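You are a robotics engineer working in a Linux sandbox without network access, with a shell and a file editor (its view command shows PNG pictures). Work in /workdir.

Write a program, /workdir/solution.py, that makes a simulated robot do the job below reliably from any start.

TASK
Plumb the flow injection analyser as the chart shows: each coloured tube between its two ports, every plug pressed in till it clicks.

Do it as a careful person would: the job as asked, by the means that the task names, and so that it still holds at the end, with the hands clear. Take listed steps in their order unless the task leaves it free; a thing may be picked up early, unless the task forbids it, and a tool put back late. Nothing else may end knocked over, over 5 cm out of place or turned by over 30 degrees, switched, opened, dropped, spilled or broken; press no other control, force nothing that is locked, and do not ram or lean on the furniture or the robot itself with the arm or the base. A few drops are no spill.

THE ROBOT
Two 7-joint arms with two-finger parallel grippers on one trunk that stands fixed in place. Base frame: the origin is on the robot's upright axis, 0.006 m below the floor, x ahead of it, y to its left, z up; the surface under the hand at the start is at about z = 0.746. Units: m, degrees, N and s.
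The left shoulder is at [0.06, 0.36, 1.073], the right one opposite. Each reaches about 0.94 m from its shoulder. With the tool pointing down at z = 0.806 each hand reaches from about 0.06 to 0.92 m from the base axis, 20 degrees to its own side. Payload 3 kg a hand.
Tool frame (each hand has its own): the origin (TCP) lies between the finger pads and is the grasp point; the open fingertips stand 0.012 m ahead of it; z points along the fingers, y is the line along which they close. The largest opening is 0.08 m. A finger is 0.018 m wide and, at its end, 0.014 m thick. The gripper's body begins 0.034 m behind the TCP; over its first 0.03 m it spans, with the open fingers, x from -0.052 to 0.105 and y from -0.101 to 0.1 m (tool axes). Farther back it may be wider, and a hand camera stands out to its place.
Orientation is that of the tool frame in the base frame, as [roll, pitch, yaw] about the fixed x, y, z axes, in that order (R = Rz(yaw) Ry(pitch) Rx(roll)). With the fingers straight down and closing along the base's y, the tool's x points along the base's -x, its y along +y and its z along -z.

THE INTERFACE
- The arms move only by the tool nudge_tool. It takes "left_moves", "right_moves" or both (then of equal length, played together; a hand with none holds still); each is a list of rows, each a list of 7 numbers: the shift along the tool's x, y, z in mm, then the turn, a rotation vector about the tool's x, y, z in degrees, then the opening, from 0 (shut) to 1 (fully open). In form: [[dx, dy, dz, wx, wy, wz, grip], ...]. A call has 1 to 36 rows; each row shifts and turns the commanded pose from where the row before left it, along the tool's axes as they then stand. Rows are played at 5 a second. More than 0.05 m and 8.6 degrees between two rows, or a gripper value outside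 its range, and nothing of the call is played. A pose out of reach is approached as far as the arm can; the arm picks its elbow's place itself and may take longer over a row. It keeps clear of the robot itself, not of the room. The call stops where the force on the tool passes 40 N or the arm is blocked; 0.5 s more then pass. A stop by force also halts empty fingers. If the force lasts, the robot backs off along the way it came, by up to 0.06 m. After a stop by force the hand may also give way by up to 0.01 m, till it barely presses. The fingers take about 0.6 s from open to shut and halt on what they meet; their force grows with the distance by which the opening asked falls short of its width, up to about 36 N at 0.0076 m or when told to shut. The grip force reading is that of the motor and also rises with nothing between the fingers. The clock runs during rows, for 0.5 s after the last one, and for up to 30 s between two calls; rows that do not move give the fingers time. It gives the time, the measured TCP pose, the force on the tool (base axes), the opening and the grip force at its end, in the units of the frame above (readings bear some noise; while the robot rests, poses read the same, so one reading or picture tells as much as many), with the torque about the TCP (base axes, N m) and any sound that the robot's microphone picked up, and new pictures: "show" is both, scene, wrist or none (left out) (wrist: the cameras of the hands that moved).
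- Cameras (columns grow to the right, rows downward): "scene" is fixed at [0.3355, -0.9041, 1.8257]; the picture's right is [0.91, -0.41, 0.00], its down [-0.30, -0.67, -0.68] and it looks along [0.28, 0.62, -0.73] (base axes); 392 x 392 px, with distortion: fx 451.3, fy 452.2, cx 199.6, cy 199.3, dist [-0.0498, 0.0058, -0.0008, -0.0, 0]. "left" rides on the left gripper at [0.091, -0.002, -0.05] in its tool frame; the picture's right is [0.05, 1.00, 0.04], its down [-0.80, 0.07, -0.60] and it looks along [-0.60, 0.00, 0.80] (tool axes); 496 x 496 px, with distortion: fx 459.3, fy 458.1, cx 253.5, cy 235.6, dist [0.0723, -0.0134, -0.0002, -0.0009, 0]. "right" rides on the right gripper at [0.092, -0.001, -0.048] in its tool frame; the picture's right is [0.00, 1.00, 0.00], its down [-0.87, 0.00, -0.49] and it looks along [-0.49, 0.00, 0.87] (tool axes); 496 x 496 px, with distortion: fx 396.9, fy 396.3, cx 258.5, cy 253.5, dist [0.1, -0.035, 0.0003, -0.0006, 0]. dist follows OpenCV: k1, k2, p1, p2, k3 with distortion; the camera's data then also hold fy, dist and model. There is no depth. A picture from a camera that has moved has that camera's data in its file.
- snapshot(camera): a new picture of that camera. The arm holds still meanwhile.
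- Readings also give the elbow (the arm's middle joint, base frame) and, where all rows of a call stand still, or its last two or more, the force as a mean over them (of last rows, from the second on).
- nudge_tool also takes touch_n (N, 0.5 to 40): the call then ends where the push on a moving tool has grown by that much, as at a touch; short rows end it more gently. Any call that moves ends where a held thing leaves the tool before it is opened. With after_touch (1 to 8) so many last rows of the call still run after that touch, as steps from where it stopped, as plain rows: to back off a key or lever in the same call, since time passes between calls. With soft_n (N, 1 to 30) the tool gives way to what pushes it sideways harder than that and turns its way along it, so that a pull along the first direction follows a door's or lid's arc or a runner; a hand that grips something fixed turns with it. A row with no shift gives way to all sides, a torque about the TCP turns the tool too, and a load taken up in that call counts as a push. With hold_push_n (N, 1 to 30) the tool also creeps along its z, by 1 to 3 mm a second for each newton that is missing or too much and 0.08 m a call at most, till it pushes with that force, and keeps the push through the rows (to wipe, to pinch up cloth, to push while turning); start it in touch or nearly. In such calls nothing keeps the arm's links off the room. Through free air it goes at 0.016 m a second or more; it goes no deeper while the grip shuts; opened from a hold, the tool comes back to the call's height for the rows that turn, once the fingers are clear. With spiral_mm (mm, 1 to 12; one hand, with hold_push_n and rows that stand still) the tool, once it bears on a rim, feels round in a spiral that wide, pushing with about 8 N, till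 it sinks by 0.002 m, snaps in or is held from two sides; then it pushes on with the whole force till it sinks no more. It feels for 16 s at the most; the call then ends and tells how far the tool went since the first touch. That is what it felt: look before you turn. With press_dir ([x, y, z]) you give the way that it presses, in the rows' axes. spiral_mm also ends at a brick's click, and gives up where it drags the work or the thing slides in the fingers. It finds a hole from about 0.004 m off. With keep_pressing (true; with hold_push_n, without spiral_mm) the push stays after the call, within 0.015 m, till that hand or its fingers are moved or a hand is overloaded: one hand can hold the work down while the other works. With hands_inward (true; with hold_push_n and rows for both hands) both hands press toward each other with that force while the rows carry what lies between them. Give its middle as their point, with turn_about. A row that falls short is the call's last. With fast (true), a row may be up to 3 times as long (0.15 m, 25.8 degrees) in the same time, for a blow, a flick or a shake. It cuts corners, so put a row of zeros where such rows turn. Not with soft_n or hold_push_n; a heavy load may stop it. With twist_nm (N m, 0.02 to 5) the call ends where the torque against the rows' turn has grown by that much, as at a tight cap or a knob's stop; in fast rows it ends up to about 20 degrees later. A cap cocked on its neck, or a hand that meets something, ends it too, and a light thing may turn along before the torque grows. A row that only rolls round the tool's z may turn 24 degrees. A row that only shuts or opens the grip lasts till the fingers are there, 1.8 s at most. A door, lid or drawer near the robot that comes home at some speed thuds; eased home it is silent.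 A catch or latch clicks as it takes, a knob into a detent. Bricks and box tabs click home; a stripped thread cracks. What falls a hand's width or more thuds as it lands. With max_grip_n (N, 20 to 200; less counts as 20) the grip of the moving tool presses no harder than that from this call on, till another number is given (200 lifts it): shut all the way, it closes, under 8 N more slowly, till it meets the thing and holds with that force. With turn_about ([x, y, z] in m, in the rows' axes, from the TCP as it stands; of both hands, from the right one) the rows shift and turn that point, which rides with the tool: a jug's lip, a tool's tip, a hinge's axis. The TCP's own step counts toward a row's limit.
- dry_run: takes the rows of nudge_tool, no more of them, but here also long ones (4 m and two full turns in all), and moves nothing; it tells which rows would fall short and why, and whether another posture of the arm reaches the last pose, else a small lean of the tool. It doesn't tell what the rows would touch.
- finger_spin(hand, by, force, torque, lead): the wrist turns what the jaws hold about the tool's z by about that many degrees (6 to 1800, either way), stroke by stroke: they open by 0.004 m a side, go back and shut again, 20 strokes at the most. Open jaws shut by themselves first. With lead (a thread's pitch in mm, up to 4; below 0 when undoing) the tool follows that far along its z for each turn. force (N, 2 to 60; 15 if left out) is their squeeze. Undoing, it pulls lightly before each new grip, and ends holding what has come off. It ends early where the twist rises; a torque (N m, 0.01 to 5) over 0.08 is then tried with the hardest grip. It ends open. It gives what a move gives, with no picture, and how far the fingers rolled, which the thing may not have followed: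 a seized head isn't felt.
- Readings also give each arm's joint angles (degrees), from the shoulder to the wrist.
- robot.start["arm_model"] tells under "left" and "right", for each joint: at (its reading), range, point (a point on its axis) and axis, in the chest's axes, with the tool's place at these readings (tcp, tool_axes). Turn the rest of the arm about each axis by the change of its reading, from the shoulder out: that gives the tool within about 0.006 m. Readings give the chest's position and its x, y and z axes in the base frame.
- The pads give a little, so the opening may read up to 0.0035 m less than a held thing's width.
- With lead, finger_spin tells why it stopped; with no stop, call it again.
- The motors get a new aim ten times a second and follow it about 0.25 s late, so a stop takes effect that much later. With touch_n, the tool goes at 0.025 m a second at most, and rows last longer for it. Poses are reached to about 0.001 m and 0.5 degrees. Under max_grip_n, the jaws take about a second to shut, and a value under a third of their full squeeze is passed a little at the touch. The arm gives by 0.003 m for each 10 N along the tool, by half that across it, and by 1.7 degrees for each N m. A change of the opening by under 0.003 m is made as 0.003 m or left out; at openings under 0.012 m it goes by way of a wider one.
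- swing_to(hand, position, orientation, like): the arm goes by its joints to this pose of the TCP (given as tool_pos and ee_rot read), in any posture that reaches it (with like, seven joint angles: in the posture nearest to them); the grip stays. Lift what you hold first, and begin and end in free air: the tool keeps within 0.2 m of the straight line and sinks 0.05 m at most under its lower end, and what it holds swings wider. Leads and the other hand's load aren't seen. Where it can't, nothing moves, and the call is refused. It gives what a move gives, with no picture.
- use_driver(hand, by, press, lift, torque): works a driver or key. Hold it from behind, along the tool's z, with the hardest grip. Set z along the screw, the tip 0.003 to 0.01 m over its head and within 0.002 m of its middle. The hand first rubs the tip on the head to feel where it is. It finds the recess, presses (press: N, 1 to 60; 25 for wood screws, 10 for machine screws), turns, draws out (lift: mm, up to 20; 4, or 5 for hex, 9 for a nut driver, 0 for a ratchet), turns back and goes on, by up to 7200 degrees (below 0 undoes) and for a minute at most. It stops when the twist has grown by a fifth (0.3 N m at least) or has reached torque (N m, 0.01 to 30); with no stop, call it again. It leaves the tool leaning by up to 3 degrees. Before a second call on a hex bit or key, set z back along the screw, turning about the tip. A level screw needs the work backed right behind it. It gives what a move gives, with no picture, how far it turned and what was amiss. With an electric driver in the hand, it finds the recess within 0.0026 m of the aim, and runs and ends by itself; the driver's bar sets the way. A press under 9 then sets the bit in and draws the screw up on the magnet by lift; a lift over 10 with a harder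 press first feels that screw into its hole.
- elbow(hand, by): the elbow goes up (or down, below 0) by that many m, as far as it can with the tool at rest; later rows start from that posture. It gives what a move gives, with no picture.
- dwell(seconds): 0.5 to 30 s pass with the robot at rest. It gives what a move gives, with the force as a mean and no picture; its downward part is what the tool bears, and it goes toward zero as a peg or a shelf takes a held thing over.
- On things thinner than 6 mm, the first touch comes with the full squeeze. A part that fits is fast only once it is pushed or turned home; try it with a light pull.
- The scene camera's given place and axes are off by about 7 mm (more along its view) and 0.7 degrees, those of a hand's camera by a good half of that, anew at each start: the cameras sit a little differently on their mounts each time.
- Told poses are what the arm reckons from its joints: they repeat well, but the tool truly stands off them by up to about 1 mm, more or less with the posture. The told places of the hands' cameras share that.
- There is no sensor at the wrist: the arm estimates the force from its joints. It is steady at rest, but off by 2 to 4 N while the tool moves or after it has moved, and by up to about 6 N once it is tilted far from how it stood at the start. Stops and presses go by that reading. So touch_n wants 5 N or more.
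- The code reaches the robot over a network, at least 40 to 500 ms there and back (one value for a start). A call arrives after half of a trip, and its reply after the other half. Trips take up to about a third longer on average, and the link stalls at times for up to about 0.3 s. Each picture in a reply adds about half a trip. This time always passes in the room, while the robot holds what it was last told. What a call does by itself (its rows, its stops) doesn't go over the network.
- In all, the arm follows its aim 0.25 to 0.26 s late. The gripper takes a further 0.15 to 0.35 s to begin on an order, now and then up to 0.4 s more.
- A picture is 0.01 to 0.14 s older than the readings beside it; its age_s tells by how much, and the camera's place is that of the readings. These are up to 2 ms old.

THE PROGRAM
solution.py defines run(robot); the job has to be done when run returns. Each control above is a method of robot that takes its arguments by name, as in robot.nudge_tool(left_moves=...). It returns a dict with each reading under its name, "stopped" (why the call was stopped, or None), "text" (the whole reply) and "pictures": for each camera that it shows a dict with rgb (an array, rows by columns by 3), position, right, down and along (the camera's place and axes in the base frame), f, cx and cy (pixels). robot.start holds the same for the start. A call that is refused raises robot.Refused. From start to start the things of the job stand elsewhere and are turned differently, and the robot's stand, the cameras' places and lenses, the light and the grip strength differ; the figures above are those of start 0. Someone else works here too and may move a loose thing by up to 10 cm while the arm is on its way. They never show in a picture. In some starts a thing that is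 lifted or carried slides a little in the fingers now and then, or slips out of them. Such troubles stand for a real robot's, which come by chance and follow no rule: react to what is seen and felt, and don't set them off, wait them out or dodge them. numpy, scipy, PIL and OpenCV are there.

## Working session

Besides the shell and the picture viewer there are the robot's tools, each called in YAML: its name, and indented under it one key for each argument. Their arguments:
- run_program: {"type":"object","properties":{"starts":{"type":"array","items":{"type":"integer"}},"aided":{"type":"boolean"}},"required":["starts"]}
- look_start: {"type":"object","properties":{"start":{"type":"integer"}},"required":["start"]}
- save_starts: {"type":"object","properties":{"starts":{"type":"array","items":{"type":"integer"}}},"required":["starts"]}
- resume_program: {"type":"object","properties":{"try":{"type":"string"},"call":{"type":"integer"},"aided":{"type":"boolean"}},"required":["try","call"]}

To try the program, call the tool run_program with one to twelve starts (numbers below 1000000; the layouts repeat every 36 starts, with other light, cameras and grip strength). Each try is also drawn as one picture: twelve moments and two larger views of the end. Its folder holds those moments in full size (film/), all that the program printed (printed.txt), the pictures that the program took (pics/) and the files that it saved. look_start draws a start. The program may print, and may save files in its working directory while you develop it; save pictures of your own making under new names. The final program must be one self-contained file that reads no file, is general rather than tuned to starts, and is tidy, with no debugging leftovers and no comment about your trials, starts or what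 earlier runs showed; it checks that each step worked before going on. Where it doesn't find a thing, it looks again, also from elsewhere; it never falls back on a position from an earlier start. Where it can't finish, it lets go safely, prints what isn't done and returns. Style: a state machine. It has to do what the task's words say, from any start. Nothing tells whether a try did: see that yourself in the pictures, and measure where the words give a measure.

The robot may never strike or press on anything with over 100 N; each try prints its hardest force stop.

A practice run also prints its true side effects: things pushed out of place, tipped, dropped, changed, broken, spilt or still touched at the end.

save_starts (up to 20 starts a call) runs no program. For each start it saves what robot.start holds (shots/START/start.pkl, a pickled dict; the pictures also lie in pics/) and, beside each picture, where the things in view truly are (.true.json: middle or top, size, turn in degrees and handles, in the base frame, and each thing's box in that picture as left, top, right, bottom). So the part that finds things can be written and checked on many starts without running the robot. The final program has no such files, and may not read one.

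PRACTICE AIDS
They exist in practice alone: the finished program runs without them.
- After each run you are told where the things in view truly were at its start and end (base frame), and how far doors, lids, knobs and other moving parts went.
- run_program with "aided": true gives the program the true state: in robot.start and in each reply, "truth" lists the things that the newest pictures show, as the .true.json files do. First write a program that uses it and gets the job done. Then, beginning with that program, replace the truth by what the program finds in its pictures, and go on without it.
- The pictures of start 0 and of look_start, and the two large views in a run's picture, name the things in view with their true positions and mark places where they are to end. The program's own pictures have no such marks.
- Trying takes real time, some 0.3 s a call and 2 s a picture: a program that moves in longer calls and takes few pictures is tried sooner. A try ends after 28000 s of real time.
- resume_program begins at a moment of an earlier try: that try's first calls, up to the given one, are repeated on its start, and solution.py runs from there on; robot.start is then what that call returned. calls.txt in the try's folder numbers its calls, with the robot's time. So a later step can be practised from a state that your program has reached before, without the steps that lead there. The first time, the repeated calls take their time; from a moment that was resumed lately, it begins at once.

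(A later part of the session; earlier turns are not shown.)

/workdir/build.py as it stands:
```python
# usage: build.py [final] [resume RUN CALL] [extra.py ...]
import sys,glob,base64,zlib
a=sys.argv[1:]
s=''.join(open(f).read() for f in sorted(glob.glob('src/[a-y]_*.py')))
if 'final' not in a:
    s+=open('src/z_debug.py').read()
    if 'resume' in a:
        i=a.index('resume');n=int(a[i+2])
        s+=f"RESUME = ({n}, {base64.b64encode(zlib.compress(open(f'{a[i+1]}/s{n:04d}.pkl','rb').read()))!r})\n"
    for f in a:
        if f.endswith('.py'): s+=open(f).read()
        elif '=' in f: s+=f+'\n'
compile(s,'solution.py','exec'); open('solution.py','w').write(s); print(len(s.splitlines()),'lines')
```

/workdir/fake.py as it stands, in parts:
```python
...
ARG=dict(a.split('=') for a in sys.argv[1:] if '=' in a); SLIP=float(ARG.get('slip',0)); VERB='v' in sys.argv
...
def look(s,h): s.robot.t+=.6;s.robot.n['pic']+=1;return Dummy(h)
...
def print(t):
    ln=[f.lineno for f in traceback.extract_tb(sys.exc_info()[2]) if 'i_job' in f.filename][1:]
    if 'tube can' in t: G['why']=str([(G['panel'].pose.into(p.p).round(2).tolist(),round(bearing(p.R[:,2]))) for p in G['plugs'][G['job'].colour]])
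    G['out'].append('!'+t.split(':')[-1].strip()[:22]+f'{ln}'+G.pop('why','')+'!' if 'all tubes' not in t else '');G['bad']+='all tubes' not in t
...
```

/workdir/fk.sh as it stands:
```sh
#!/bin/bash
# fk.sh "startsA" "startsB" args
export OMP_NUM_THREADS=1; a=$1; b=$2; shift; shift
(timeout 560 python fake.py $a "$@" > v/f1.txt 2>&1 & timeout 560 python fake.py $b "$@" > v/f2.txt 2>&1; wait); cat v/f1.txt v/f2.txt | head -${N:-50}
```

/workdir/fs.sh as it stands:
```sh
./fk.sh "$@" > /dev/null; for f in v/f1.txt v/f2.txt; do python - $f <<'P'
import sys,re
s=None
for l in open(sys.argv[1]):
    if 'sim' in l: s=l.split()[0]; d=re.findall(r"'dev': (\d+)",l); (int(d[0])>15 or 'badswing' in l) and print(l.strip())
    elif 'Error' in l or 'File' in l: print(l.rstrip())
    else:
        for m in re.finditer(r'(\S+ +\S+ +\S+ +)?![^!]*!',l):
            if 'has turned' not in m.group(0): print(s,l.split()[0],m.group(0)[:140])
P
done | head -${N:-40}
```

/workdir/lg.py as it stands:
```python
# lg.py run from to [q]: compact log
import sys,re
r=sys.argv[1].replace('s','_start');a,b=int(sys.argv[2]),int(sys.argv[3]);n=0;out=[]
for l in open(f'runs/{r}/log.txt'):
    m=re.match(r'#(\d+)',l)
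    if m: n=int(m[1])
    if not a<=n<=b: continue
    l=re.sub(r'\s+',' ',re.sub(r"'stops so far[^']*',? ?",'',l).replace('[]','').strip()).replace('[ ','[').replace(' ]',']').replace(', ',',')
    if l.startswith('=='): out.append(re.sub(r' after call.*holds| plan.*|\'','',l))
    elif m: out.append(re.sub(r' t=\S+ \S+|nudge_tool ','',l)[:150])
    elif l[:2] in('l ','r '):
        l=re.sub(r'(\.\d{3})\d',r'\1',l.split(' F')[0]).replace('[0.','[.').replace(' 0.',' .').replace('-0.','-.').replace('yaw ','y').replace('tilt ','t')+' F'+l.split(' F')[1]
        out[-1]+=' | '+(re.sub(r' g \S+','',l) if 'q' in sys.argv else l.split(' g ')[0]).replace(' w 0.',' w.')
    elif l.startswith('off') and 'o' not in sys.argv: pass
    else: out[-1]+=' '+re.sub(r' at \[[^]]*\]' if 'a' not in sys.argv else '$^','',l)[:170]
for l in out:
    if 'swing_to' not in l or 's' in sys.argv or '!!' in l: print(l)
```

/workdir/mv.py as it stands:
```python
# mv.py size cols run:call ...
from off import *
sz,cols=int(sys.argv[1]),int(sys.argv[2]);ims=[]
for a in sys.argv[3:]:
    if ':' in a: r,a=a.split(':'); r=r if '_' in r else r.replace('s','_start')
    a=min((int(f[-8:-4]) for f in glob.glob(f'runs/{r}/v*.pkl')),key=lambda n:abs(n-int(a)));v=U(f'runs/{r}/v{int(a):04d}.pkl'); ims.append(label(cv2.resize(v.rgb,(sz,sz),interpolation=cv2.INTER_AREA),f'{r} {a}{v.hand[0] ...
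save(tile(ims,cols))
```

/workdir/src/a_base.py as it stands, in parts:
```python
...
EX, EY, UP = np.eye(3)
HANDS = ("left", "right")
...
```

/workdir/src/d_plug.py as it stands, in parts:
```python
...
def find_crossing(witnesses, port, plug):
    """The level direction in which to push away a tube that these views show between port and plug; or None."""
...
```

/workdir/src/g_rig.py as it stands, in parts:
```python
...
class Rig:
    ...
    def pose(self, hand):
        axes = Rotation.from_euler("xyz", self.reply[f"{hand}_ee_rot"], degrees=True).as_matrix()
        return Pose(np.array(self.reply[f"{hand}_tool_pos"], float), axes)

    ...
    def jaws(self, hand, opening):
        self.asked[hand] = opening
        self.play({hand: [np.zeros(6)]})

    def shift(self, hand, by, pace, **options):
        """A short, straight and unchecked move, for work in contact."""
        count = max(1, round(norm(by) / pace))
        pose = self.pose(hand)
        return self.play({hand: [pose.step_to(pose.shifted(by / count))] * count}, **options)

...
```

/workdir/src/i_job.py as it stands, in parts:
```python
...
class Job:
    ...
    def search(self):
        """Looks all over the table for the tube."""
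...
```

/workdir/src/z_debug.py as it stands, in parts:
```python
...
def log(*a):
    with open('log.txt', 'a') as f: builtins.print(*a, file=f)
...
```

resume_program:
  try: "015_start16"
  call: 782
  aided: true

```text
start 16: the program ran to its end; ended at 1247 s after 59 calls; force stops 0; side effects: fi orange tube is still touched; fi purple tube is still touched; picture: runs/018_start16/film.png
truly, at the start (base frame, m): blue tube middle [0.784, -0.143, 0.733]; blue luer plug middle [0.836, -0.094, 0.737], turned -66.0 degrees; blue luer plug middle [0.856, -0.137, 0.737], turned -66.0 degrees; yellow tube middle [0.646, -0.234, 0.733]; yellow luer plug middle [0.69, -0.178, 0.737], turned -58.0 degrees; yellow luer plug middle [0.716, -0.218, 0.737], turned -58.0 degrees; red tube middle [0.838, 0.255, 0.733]; red luer plug middle [0.907, 0.234, 0.737], turned -126.0 degrees; red luer plug middle [0.878, 0.195, 0.737], turned -126.0 degrees; green tube middle [0.603, 0.358, 0.735]; green luer plug middle [0.674, 0.347, 0.737], turned -118.0 degrees; green luer plug middle [0.652, 0.307, 0.737], turned -118.0 degrees; orange tube middle [0.65, -0.31, 0.733]; orange luer plug middle [0.722, -0.305, 0.737], turned -105.0 degrees; orange luer plug middle [0.709, -0.351, 0.737], turned -105.0 degrees; purple tube middle [0.777, 0.514, 0.733]
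truly, at the end (base frame, m): blue tube middle [0.731, 0.134, 0.796]; blue luer plug middle [0.742, 0.18, 0.783], turned 52.0 degrees; blue luer plug middle [0.715, 0.12, 0.784], turned 56.0 degrees; yellow tube middle [0.7, 0.157, 0.796]; yellow luer plug middle [0.672, 0.139, 0.784], turned -34.0 degrees; red tube middle [0.663, 0.148, 0.823]; red luer plug middle [0.645, 0.079, 0.783], turned 92.0 degrees; green tube middle [0.687, 0.122, 0.817]; green luer plug middle [0.688, 0.059, 0.783], turned 137.0 degrees; green luer plug middle [0.629, 0.158, 0.783], turned 36.0 degrees; orange tube middle [0.611, 0.011, 0.813]; orange luer plug middle [0.602, 0.096, 0.783], turned 35.0 degrees; orange luer plug middle [0.662, -0.002, 0.783], turned 31.0 degrees; purple tube middle [0.645, -0.022, 0.831]; purple luer plug middle [0.635, -0.061, 0.783], turned -45.0 degrees; purple luer plug middle [0.619, 0.018, 0.783], turned 115.0 degrees
```

```bash
cd /workdir; cat v/fs.txt; python lg.py 018s16 783 800 | cut -c1-250;  python lg.py 018s16 832 850 | cut -c1-250; python mv.py 400 4 018s16:840 841
```

```text
  File "/workdir/fake.py", line 109, in play
  File "/workdir/src/i_job.py", line 28, in run
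  File "/workdir/fake.py", line 96, in step
  File "/workdir/src/i_job.py", line 34, in step
  File "/workdir/src/i_job.py", line 608, in line_up
  File "/workdir/src/d_plug.py", line 263, in find_crossing
AttributeError: 'Dummy' object has no attribute 'shows'
  File "/workdir/fake.py", line 109, in play
  File "/workdir/src/i_job.py", line 28, in run
  File "/workdir/fake.py", line 96, in step
  File "/workdir/src/i_job.py", line 34, in step
  File "/workdir/src/i_job.py", line 608, in line_up
  File "/workdir/src/d_plug.py", line 263, in find_crossing
AttributeError: 'Dummy' object has no attribute 'shows'
  File "/workdir/fake.py", line 109, in play
  File "/workdir/src/i_job.py", line 28, in run
  File "/workdir/fake.py", line 96, in step
  File "/workdir/src/i_job.py", line 34, in step
  File "/workdir/src/i_job.py", line 608, in line_up
  File "/workdir/src/d_plug.py", line 263, in find_crossing
AttributeError: 'Dummy' object has no attribute 'shows'
  File "/workdir/fake.py", line 109, in play
  File "/workdir/src/i_job.py", line 28, in run
  File "/workdir/fake.py", line 96, in step
  File "/workdir/src/i_job.py", line 34, in step
  File "/workdir/src/i_job.py", line 608, in line_up
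  File "/workdir/src/d_plug.py", line 263, in find_crossing
AttributeError: 'Dummy' object has no attribute 'shows'
  File "/workdir/fake.py", line 109, in play
  File "/workdir/src/i_job.py", line 28, in run
  File "/workdir/fake.py", line 96, in step
  File "/workdir/src/i_job.py", line 34, in step
  File "/workdir/src/i_job.py", line 608, in line_up
  File "/workdir/src/d_plug.py", line 263, in find_crossing
AttributeError: 'Dummy' object has no attribute 'shows'
  File "/workdir/fake.py", line 109, in play
  File "/workdir/src/i_job.py", line 28, in run
  File "/workdir/fake.py", line 96, in step
  File "/workdir/src/i_job.py", line 34, in step
  File "/workdir/src/i_job.py", line 608, in line_up
#783 1 | l [.635 -.062 .795] y-75 t1.2 F[-0.7,-0.6,-2.0] w.0211
#784 3 | l [.635 -.061 .819] y-75 t1.2 F[0.2,-1.7,-1.4] w.0211
#785 1 | l [.635 -.061 .819] y-75 t1.2 F[0.1,-1.6,-1.5] w.0401
== purple rise {right: (front,[4.9,0.0,14.0],12)}
#786 10 {'touch_n': 9} ["stopped in row 5 (left hand): the force on the tool changed by as much as was asked; the commanded pose now lies on the row's | l [.633 -.062 .847] y-75 t1.7 F[-3.2,0.7,-6.3] w.0401
#787 9 | l [.635 -.062 .820] y-75 t1.1 F[-1.4,1.3,-1.5] w.0401
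#788 6 | l [.624 -.023 .819] y-75 t1.2 F[-1.6,-0.7,-3.8] w.0401
#789 10 {'touch_n': 9} | l [.625 -.023 .929] y-75 t1.2 F[-1.5,-0.1,-1.3] w.0401
== purple hand_over {right: (front,[4.9,0.0,14.0],12)}
#790 26 | l [.634 -.043 .973] y90 t58.0 F[-0.1,0.6,-0.1] w.0301 | r [.637 -.177 .895] y93 t47.8 F[-1.2,1.7,-0.2] w.0119
#792 look left fit0 locate v[792] 0.93 [0.96] d=[2.7 0.8 -1.5] lean=[-0.9 -1.1] tilt 57.1 TRUE err [-0.3 2. 1.9] tilt 59
#793 8 | l [.634 -.114 1.028] y90 t57.1 F[-0.2,0.0,-0.4] w.0301
#794 13 | l [.636 -.133 .920] y90 t57.1 F[0.5,1.2,2.0] w.0301
#795 look left fit1 locate v[795,792] 0.86 [0.84 0.91] d=[-1.3 -0.6 2.7] lean=[1. 0.3] tilt 58.2 TRUE err [-0.2 0.4 -0.5] tilt 59
#796 4 | l [.635 -.155 .905] y90 t58.0 F[-0.8,0.5,0.8] w.0301
#797 1 | l [.635 -.155 .905] y90 t58.0 F[-0.8,0.9,1.5] w.0121
#798 1 | r [.637 -.176 .895] y94 t48.0 F[-1.8,2.2,0.1] w.0299
#799 6 | r [.646 -.222 .899] y94 t48.0 F[-0.3,2.2,0.1] w.0299
== purple bring_second {left: (rear,[-0.0,-0.0,-10.4],-90)}
#800 9 | l [.608 -.092 .913] y49 t44.5 F[0.3,1.6,-2.1] w.0121 | r [.566 -.161 .980] y70 t45.9 F[-0.5,2.2,-1.3] w.0299
#832 12 | l [.609 .057 .834] y-78 t1.4 F[-0.7,-0.8,-3.4] w.0401
#833 8 | l [.622 .001 .831] y-78 t1.3 F[1.1,3.9,-1.7] w.0398
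#834 9 {'touch_n': 9} ["stopped in row 4 (left hand): the force on the tool changed by as much as was asked; the commanded pose now lies on the row's  | l [.624 .005 .848] y-79 t1.5 F[0.4,3.3,-3.9] w.0399
#835 9 | l [.623 .003 .821] y-79 t1.4 F[0.8,0.0,-0.6] w.0401
#836 13 | l [.601 .096 .820] y-78 t1.6 F[0.5,-2.7,-1.5] w.04
#837 10 {'touch_n': 9} ["stopped in row 4 (left hand): the force on the tool changed by as much as was asked; the commanded pose now lies on the row's | l [.602 .096 .840] y-78 t1.6 F[1.7,-0.5,-5.7] w.0398
#838 7 | l [.601 .097 .821] y-78 t1.6 F[-2.5,-2.1,-2.0] w.0401
#839 16 | l [.627 -.011 .817] y-78 t.9 F[-1.7,18.2,-2.8] w.0397 !! purple,rise: the hand is caught
== purple take_stock {}
#840 look left
#841 look right END 1812.947781085968
```

View /workdir/v/a.png

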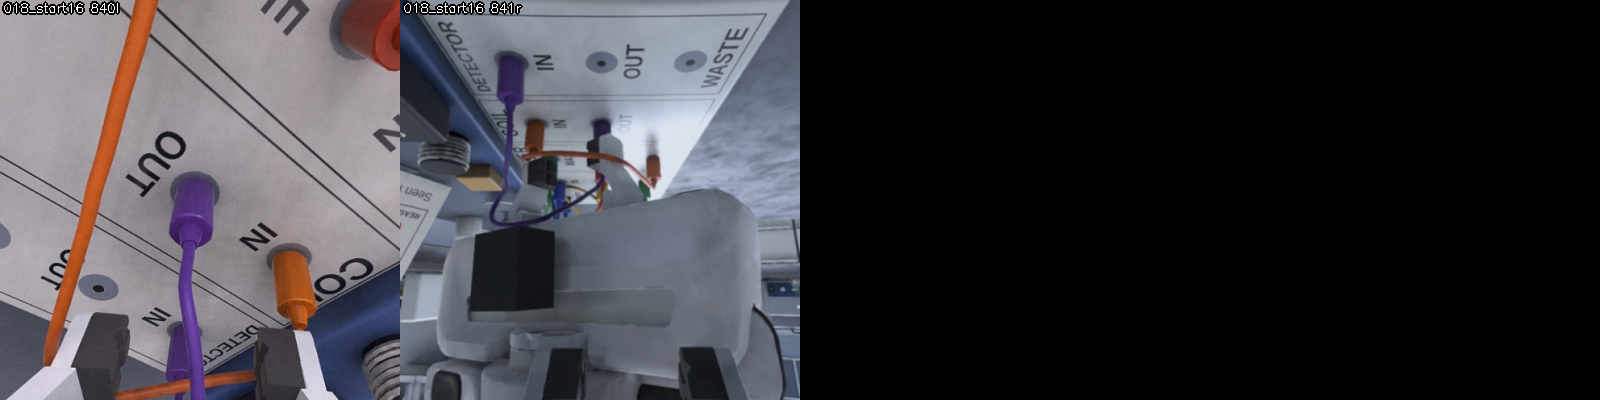

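```bash
cd /workdir && python lg.py 018s16 800 832 | cut -c1-250 | grep -v "to port" | sed 's/stopped in row \([0-9]*\).*|/STOP \1 |/'; python mv.py 496 3 018s16:$(grep "look" runs/018_start16/log.txt | awk '{print substr($1,2)}' | awk '$1>800' | tr '\n' ' ')
```

```text
#800 9 | l [.608 -.092 .913] y49 t44.5 F[0.3,1.6,-2.1] w.0121 | r [.566 -.161 .980] y70 t45.9 F[-0.5,2.2,-1.3] w.0299
#801 9 | l [.595 -.066 .913] y6 t29.1 F[0.1,1.7,-0.2] w.0121 | r [.566 -.161 .980] y70 t45.8 F[-0.8,2.4,-1.4] w.0299
#802 8 | l [.597 -.005 .917] y-30 t15.7 F[-0.7,0.1,-2.0] w.0121 | r [.561 -.150 .981] y70 t38.2 F[-0.5,1.5,-0.7] w.0299
#803 10 | l [.618 .016 .913] y-78 t.4 F[-0.3,-1.1,-1.7] w.0121 | r [.566 -.162 .980] y70 t45.4 F[-0.2,1.8,-1.3] w.0299
#804 look left
#805 6 | l [.618 .017 .852] y-79 t.4 F[-0.8,-0.6,-1.0] w.0121 | r [.566 -.080 .958] y70 t45.8 F[-0.5,0.4,-0.7] w.0299
#806 5 | l [.619 .017 .815] y-78 t.0 F[-1.4,0.2,-1.5] w.0121 | r [.566 -.081 .920] y70 t45.8 F[-0.2,2.0,-0.1] w.0299
== purple line_up {left: (rear,[-0.0,-0.0,-10.4],-90)}
#807 look left
#808 look right anchor True [-0.08 0.13 0.] anchor True [0.62 -0.1 0.] fit2 locate v[807,808] 0.70 [0.77 0.61] d=[-0.9 0.2 0.7] lean=[1. -0.9] tilt 1.3 TRUE err [-0.5 -1.5 0.2] tilt 1
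== purple press {left: (rear,[1.1,-0.4,-11.1],-89)} mouth [0.618 0.0181 0.8037]
== purple release {left: (rear,[1.1,-0.4,-11.1],-89)}
#825 1 | l [.617 .018 .796] y-78 t1.4 F[-0.3,0.3,-2.3] w.0211
#826 3 | l [.617 .018 .820] y-78 t1.4 F[0.4,-1.2,-2.3] w.0211
#827 1 | l [.617 .018 .820] y-78 t1.4 F[0.6,-1.4,-2.0] w.04
== purple rise {}
#828 10 {'touch_n': 9} ["STOP 5 | l [.620 .020 .858] y-78 t1.6 F[3.0,1.7,-6.2] w.0394
#829 12 | l [.617 .017 .825] y-78 t1.4 F[0.2,1.0,-0.2] w.0401
#830 6 | l [.609 .057 .823] y-78 t1.5 F[-1.7,0.6,-1.8] w.0401
#831 9 {'touch_n': 9} ["STOP 5 | l [.611 .060 .867] y-78 t1.7 F[1.0,2.2,-5.9] w.0397
#832 12 | l [.609 .057 .834] y-78 t1.4 F[-0.7,-0.8,-3.4] w.0401
```

View /workdir/v/a.png

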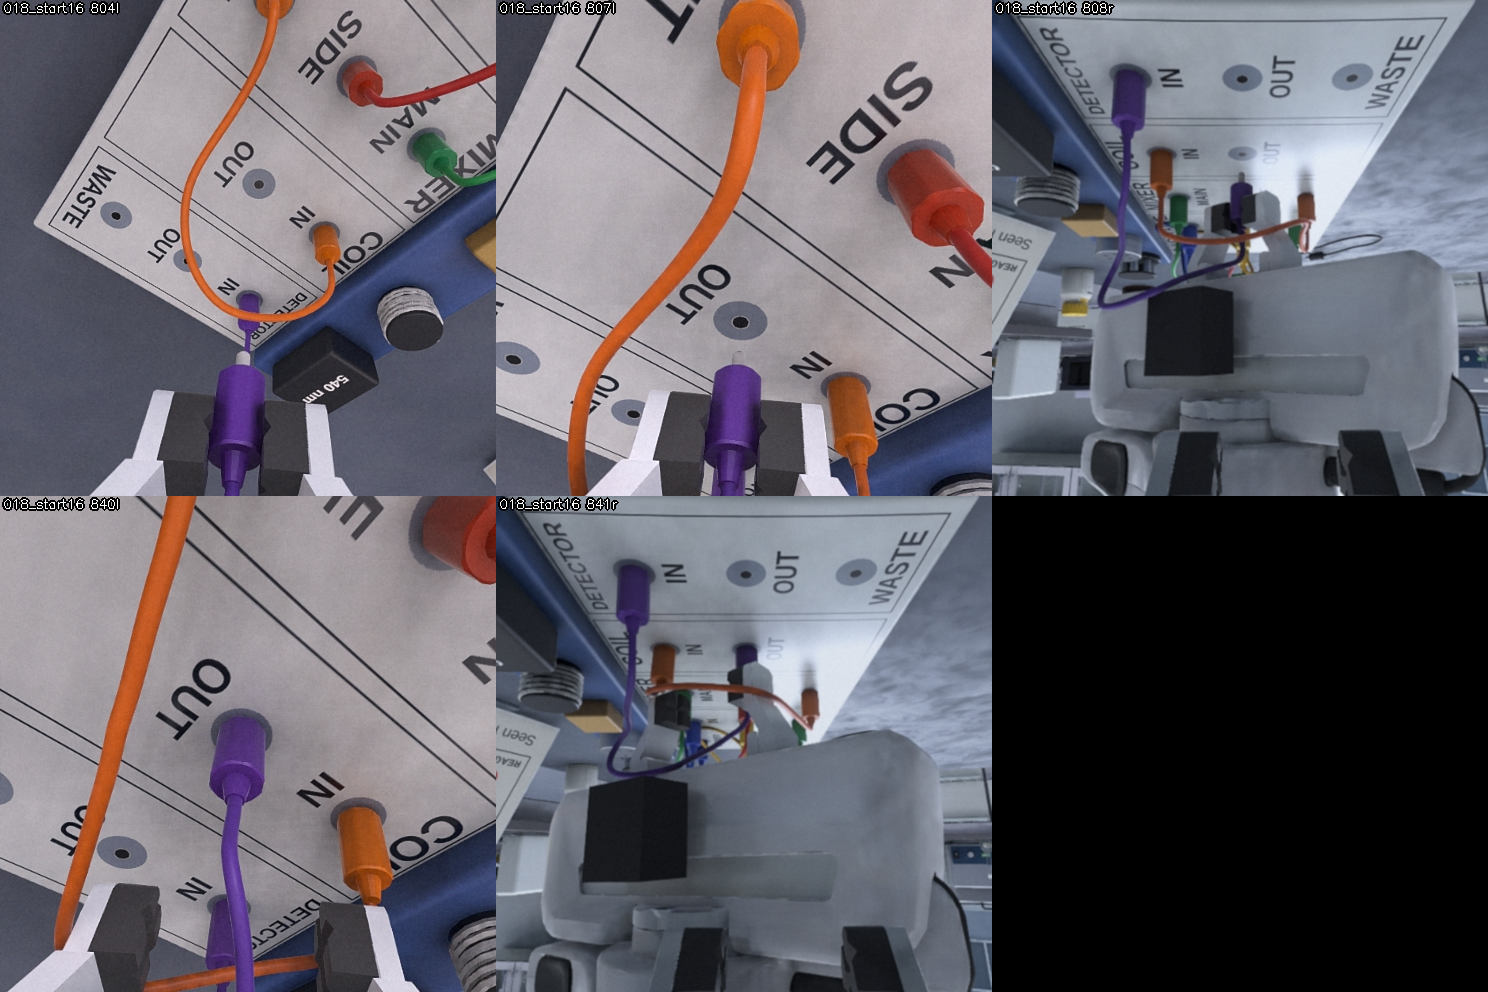

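```bash
cd /workdir && for r in runs/015_start*; do awk -v r=${r##*start} '/^==/{s=$2" "$3" "$6} /TRACK moved/{print r,s,$3,$4,$5,$6,$7,$8,$9}' $r/log.txt; done | head -40; sed -n '60,100p' fake.py; cat > x4.py <<'E'
def EXPERIMENT(job):
    rig = job.rig; h = job.plan.fitter; start = rig.pose(h)
    def lift(n):
        r = rig.shift(h, (start.p[2] + .11 - rig.pose(h).p[2]) * UP, .018, touch_n=n); [rig.look(x) for x in HANDS]; return r
    [rig.look(x) for x in HANDS]
    if lift(9):
        rig.shift(h, -.015 * UP, .003); rig.jaws(h, .014); [rig.look(x) for x in HANDS]
        if lift(9) and lift(9): lift(9)
E
python build.py resume runs/018_start16 827 x4.py; sed -n '826,828p' runs/018_start16/calls.txt; wc -l runs/018_start16/calls.txt
```

```text
10 yellow line_up 173 [ 0. -1.3 0. ] -0.12 
10 yellow bring_second 205 [-0.2 1.7 0. ] 0.12  
11 yellow line_up 216 [-1.4 -0.6 0. ] 0.08  
11 yellow line_up 216 [1.3 0.4 0. ] -0.11  
11 red line_up 335 [-1.2 -1.2 0. ] 0.03  
11 red line_up 335 [1.1 0.9 0. ] 0.11  
11 green line_up 485 [-0.7 1.3 0. ] -0.2  
11 orange bring_first 623 [-13. -21.3 0. ] 6.21  
12 blue line_up 105 [ 0.4 -2.1 0. ] 0.05 
12 blue line_up 105 [-0.5 1.6 0. ] -0.08  
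12 blue line_up 143 [ 0.2 -1.3 0. ] 0.16 
12 blue line_up 143 [-0.8 2.4 0. ] -0.19  
12 yellow line_up 210 [ 1. -1.2 0. ] 0.18 
12 yellow line_up 248 [ 0.1 -1.2 0. ] 0.02 
12 yellow line_up 248 [-1.2 2.2 0. ] -0.22  
12 red bring_first 309 [ 1. -1. 0.] 0.11  
12 red line_up 315 [ 0.3 -1.9 0. ] 0.05 
12 red line_up 315 [-0.7 2.6 0. ] -0.02  
12 red bring_second 348 [ 1.3 -0.8 0. ] -0.03 
12 red line_up 354 [-2.3 -3.1 0. ] -0.25  
12 red line_up 354 [1.6 3.8 0. ] 0.0  
12 green line_up 476 [-0.9 -1.6 0. ] 0.37  
12 green line_up 476 [-0.5 2.3 0. ] 0.0  
12 orange bring_first 556 [ 1.5 -1.1 0. ] -0.09 
12 orange line_up 600 [-1.7 -1.7 0. ] 0.0  
12 orange line_up 600 [0.7 2. 0. ] 0.0  
12 purple line_up 703 [-0.5 -1.4 0. ] -0.06  
12 purple bring_second 734 [1.2 1.6 0. ] -0.0  
12 purple line_up 740 [-1.3 -0.9 0. ] 0.0  
12 black line_up 870 [0.3 1.6 0. ] 0.0  
13 yellow line_up 217 [-1.3 -1.8 0. ] -0.46  
13 yellow line_up 217 [0.1 2. 0. ] 0.0  
13 yellow line_up 256 [ 1.5 -2. 0. ] 0.43 
13 yellow line_up 256 [-0.5 1.3 0. ] -0.1  
13 red line_up 325 [0.1 2.4 0. ] 0.16  
13 red line_up 325 [-0.1 -1.8 0. ] -0.02  
13 red line_up 363 [1.1 1.4 0. ] 0.03  
13 green bring_first 420 [-1. -1.5 0. ] 0.0  
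13 green line_up 427 [-0.4 2.7 0. ] -0.05  
13 green line_up 427 [ 0.5 -2.6 0. ] 0.0 
    G['plugs'][j.colour]=[p.at_height(j.panel.z+.0065) if j.panel.covers(p.p) else p for p in ps]
AB=dict(search='se',pick='PK',catch='CA',change_hands='CH',hand_over='HO',bring_first='B1',bring_second='B2',release='OK',unplug='UN',put_down='PD')
def print(t):
    ln=[f.lineno for f in traceback.extract_tb(sys.exc_info()[2]) if 'i_job' in f.filename][1:]
    if 'tube can' in t: G['why']=str([(G['panel'].pose.into(p.p).round(2).tolist(),round(bearing(p.R[:,2]))) for p in G['plugs'][G['job'].colour]])
    G['out'].append('!'+t.split(':')[-1].strip()[:22]+f'{ln}'+G.pop('why','')+'!' if 'all tubes' not in t else '');G['bad']+='all tubes' not in t
_fw=Rig.find_way
def explain(r,goals):
    st=r.stance();P={**st.poses,**goals};q={h:r.chains[h].reach(P[h]) for h in HANDS}
    def g(P,q):
        x=r.gaps({h:r.body(h,P[h],q[h]) for h in HANDS},goals);n=['arms']+[h[0]+k for h in goals for k in ['floor',*r.room]];return f'{n[x.argmin()]}{x.min()*1000:.0f}'
    return f"<{g(st.poses,st.joints)} e{[round(r.chains[h].ease(st.joints[h])) for h in HANDS]}>"+('unreach' if any(v is None for v in q.values()) else f"<{g(P,q)} e{[round(r.chains[h].ease(q[h])) for h in HANDS]}>")
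def fw(r,vias,goals,allowed):
    try: return _fw(r,vias,goals,allowed)
    except Setback:
        G['why']=explain(r,goals);G['last']=(r,r.reply,vias,goals,allowed);raise
Rig.find_way=fw
_go=Rig.go
def go(r,*c,**k):
    try: return _go(r,*c,**k)
    except Setback:
        G['why']=explain(r,c[0]);G['last']=(r,r.reply,None,c[0],None);raise
Rig.go=go
_step=Job.step
def step(j,state):
    G['job']=j;n=G['state']=state.__name__
    if G['bad']>=int(ARG.get('max',3)): return None
    if n=='next_tube': G['bent']=0;G['out'].append('\n   '+str(j.waiting()[:1])[2:5])
    if n in AB: G['out'].append(AB[n])
    if n=='bring_first': G['bent']+=1;G['out'].append(j.plan.fitter[0]+'%.1f'%j.plan.cost)
    if n=='release': G['out'].append(f'{j.seat.port[0]}{j.seat.port[1]}:{j.seat.yaw:.0f}/{j.seat.slant}')
    if n in('catch','change_hands','hand_over','bring_first','bring_second','line_up') and rng.random()<SLIP:
        h=G['slipped']=list(j.holds)[rng.integers(len(j.holds))];G['out'].append('~slip')
        if len(j.holds)==1 and not j.seated: drop(j,j.rig.pose(h).p)
        j.setbacks.append(n);j.streaks[n]+=1;r=_step(j,j.take_stock);G['slipped']=None;return r
    if ARG.get('halt')==n and G.get('prev')==n: G['halt']=1;return None
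    t=time.process_time();r=_step(j,state);G['cpu'][n]+=time.process_time()-t
    if n=='put_down' and j.colour in j.lying: drop(j,j.lying[j.colour]);G['bent']+=1
    return r
Job.step=step
def play(s):
2167 lines
826 1214.6 s nudge_tool
827 1215.8 s nudge_tool
828 1218.5 s nudge_tool
841 runs/018_start16/calls.txt
```

```bash
cd /workdir && python - <<'E'
s=open('fake.py').read()
s=s.replace("AB=dict(search","def find_crossing(*a): return float(rng.uniform(0,360)) if rng.random()<float(ARG.get('cross',0)) else None\nAB=dict(brush='BR',search")
open('fake.py','w').write(s)
import re,glob
for r in glob.glob('runs/015*'):
    for l in open(r+'/log.txt'):
        if l[:2]=='==': h=l.split()[1:6]
        if 'TRACK' in l and max(abs(float(x)) for x in re.search(r'\[(.*)\]',l)[1].split())>4: print(r,h,l.strip())
E
(./fs.sh "0 1 2 7" "3 5 6 16" cross=0.1 > v/fs.txt 2>&1 &) ; python lg.py 015s11 562 572 | cut -c1-200
```

```text
runs/015_start11 ['orange', 'bring_first', 'after', 'call', '623'] TRACK moved [-13.  -21.3   0. ] 6.21
runs/015_start6 ['black', 'bring_first', 'after', 'call', '869'] TRACK moved [-34.  -17.6   0. ] -2.03
runs/015_start7 ['black', 'bring_first', 'after', 'call', '728'] TRACK moved [-11.3 -25.4   0. ] -1.0
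runs/015_start14 ['orange', 'line_up', 'after', 'call', '625'] TRACK moved [-0.4  4.6  0. ] 0.0
runs/015_start14 ['orange', 'line_up', 'after', 'call', '625'] TRACK moved [ 1.2 -5.   0. ] -0.27
runs/015_start4 ['blue', 'line_up', 'after', 'call', '85'] TRACK moved [1.9 4.7 0. ] -0.05
runs/015_start4 ['blue', 'line_up', 'after', 'call', '85'] TRACK moved [-2.6 -4.7  0. ] 0.02
runs/015_start4 ['blue', 'line_up', 'after', 'call', '125'] TRACK moved [0.9 4.3 0. ] 0.11
runs/015_start4 ['orange', 'line_up', 'after', 'call', '533'] TRACK moved [2.6 4.9 0. ] 0.0
runs/015_start4 ['orange', 'line_up', 'after', 'call', '533'] TRACK moved [-1.2 -4.8  0. ] 0.05
runs/015_start4 ['purple', 'line_up', 'after', 'call', '641'] TRACK moved [2.1 4.6 0. ] -0.31
runs/015_start16 ['purple', 'unplug', 'after', 'call', '791'] TRACK moved [ 16.7 -21.1   0. ] 4.8
#562 2 to port [-0.22 0.18 4.13] | r [.580 -.079 .815] y-2 t1.9 F[-2.0,-2.8,15.9] w.012
#563 2 to port [0.18 -0.02 5.13] | r [.579 -.079 .814] y-2 t1.9 F[-4.0,-3.9,19.8] w.012
#564 2 ['heard: snap'] to port [-0.16 0.03 8.43] | r [.58 -.079 .811] y-2 t2.1 F[-1.9,-0.8,17.0] w.012
#565 3 to port [-0.12 0.07 8.53] | r [.580 -.079 .811] y-2 t1.5 F[-2.8,-1.7,2.4] w.012
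== green release {right: (rear,[-0.9,-0.5,-9.1],-89)}
#566 1 | r [.580 -.078 .811] y-2 t1.5 F[-3.2,-1.7,1.4] w.0208
#567 3 | r [.580 -.078 .835] y-2 t1.5 F[-3.5,0.8,-0.6] w.0208
#568 1 | r [.580 -.078 .835] y-2 t1.5 F[-3.5,0.9,-0.8] w.0398
#569 10 | r [.58 -.079 .946] y-2 t1.6 F[-0.1,-2.0,-0.8] w.0398
== green next_tube {}
== orange pick {}
#570 4 | l [.520 .102 .950] y-70 t41.3 F[-1.4,-1.2,2.1] w.0304 | r [.580 -.079 .949] y-2 t1.5 F[-0.9,-2.3,-1.6] w.0798
#571 15 | l [.499 .360 1.120] y-40 t.1 F[-1.8,-1.5,0.0] w.0304 | r [.702 -.523 .987] y88 t18.7 F[-2.9,0.2,1.6] w.0798
#572 look right fit53 lying v[572] 1.00 [0.71] d=[0. 0. 0.] lean=[-0. -0.] tilt 85.7 TRUE err [1.2 -1.7 -0.1] tilt 90 fit54 lying v[572] 0.99 [0.7] d=[0. 0. 0.] lean=[0. 0.] tilt 86.0 TRUE err [0.7 -1
```

resume_program:
  try: "018_start16"
  call: 827

```text
start 16: the program ran to its end; ended at 1227 s after 12 calls; force stops 0; side effects: none; picture: runs/019_start16/film.png
truly, at the start (base frame, m): blue tube middle [0.784, -0.143, 0.733]; blue luer plug middle [0.836, -0.094, 0.737], turned -66.0 degrees; blue luer plug middle [0.856, -0.137, 0.737], turned -66.0 degrees; yellow tube middle [0.646, -0.234, 0.733]; yellow luer plug middle [0.69, -0.178, 0.737], turned -58.0 degrees; yellow luer plug middle [0.716, -0.218, 0.737], turned -58.0 degrees; red tube middle [0.838, 0.255, 0.733]; red luer plug middle [0.907, 0.234, 0.737], turned -126.0 degrees; red luer plug middle [0.878, 0.195, 0.737], turned -126.0 degrees; green tube middle [0.603, 0.358, 0.735]; green luer plug middle [0.674, 0.347, 0.737], turned -118.0 degrees; green luer plug middle [0.652, 0.307, 0.737], turned -118.0 degrees; orange tube middle [0.65, -0.31, 0.733]; orange luer plug middle [0.722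, -0.305, 0.737], turned -105.0 degrees; orange luer plug middle [0.709, -0.351, 0.737], turned -105.0 degrees; purple tube middle [0.777, 0.514, 0.733]
truly, at the end (base frame, m): blue tube middle [0.731, 0.134, 0.796]; blue luer plug middle [0.742, 0.18, 0.783], turned 52.0 degrees; blue luer plug middle [0.715, 0.12, 0.784], turned 56.0 degrees; yellow tube middle [0.7, 0.157, 0.796]; yellow luer plug middle [0.672, 0.139, 0.784], turned -34.0 degrees; yellow luer plug middle [0.699, 0.199, 0.784], turned -18.0 degrees; red tube middle [0.663, 0.148, 0.823]; red luer plug middle [0.645, 0.079, 0.783], turned 92.0 degrees; red luer plug middle [0.656, 0.218, 0.783], turned 129.0 degrees; green tube middle [0.687, 0.122, 0.817]; green luer plug middle [0.688, 0.059, 0.783], turned 137.0 degrees; green luer plug middle [0.629, 0.158, 0.783], turned 36.0 degrees; orange tube middle [0.608, 0.028, 0.829]; orange luer plug middle [0.602, 0.097, 0.783], turned 42.0 degrees; orange luer plug middle [0.661, -0.001, 0.783], turned 32.0 degrees; purple tube middle [0.642, -0.021, 0.836]
```

```bash
cd /workdir && cat v/fs.txt | cut -c1-200; python lg.py 019s16 827 850 | cut -c1-600 | sed 's/stopped in row \([0-9]*\).*|/STOP \1 |/'; python mv.py 380 4 019s16:$(grep "look" runs/019_start16/log.txt | awk '{print substr($1,2)}' | tr '\n' ' '); python lg.py 015s6 819 826 | cut -c1-170; python lg.py 015s7 677 684 | cut -c1-170; grep -h "== purple release" runs/015_start[67]/log.txt | sed 's/holds.*plan//'
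```

```text
#828 look left
#829 look right
#830 6 {'touch_n': 9} ["STOP 3 | l [.619 .020 .858] y-78 t1.7 F[1.0,0.5,-6.0] w.0395
#831 look left
#832 look right
#833 5 | l [.617 .017 .845] y-78 t1.2 F[-1.3,-1.3,-1.3] w.0401
#834 1 | l [.617 .017 .845] y-78 t1.2 F[-1.8,-0.1,-1.8] w.0141
#835 look left
#836 look right
#837 5 {'touch_n': 9} | l [.618 .018 .930] y-78 t1.2 F[-1.3,1.0,-2.1] w.0141
#838 look left
#839 look right END 178.30578684806824
#819 2 to port [0.09 -0.31 7.31] | r [.574 -.022 .800] y-52 t1.0 F[0.6,0.8,16.2] w.0123
#820 2 ['heard: snap'] to port [0.09 -0.31 8.71] | r [.574 -.022 .798] y-52 t1.0 F[0.1,-1.2,18.2] w.0123
#821 4 to port [0.19 -0.31 8.72] | r [.574 -.022 .798] y-53 t.4 F[-0.2,1.1,-1.7] w.0123
== purple release {right: (rear,[-0.1,-0.3,-10.3],-90)}
#822 1 | r [.575 -.023 .799] y-53 t.4 F[-0.3,0.1,-0.3] w.0213
#823 3 | r [.574 -.023 .822] y-53 t.3 F[-0.6,-0.9,-1.3] w.0213
#824 1 | r [.575 -.023 .822] y-53 t.4 F[0.5,0.0,-1.0] w.0402
#825 10 | r [.574 -.022 .933] y-53 t.4 F[-1.0,-0.3,-1.2] w.0403
== purple next_tube {}
== black pick {}
#826 4 | l [.627 .115 .933] y-110 t46.9 F[-2.0,-0.8,-0.4] w.08 | r [.574 -.022 .933] y-53 t.4 F[-0.9,-0.3,-1.2] w.0403
#677 2 to port [-0.16 0.53 5.2] | r [.689 -.050 .813] y-35 t5.2 F[-2.5,-4.8,21.4] w.0119
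#678 2 ['heard: snap'] to port [-0.06 0.43 8.9] | r [.689 -.050 .809] y-35 t5.2 F[-0.1,-3.9,17.6] w.0123
#679 4 to port [-0.05 0.44 8.93] | r [.69 -.050 .809] y-36 t4.5 F[-2.4,-4.6,3.0] w.0123
== purple release {right: (rear,[3.1,-0.1,-11.8],-86)}
#680 1 | r [.690 -.049 .809] y-36 t4.5 F[-2.1,-1.7,2.3] w.0213
#681 3 | r [.690 -.05 .834] y-36 t4.5 F[-1.6,-0.9,0.2] w.0213
#682 1 | r [.690 -.049 .834] y-36 t4.5 F[-1.4,-0.6,0.2] w.0403
#683 10 | r [.690 -.050 .945] y-36 t4.7 F[-0.8,0.8,1.9] w.0403
== purple next_tube {}
== black pick {}
#684 4 | l [.687 .097 .944] y-90 t45.8 F[0.5,-0.2,0.5] w.0798 | r [.69 -.050 .944] y-36 t4.6 F[-0.5,0.6,1.2] w.0403
== purple release after call 784 t=1188.9  (np.float64(1.8), 'right', [((4, 0), 60, 0), ((3, 1), -52, 0)])
== purple release after call 821 t=1238.7  (np.float64(1.8), 'right', [((4, 0), 60, 0), ((3, 1), -52, 0)])
== purple release after call 640 t=1022.6  (np.float64(1.7), 'right', [((4, 0), 75, 0), ((3, 1), -36, 0)])
== purple release after call 679 t=1079.3  (np.float64(1.7), 'right', [((4, 0), 75, 0), ((3, 1), -36, 0)])
```

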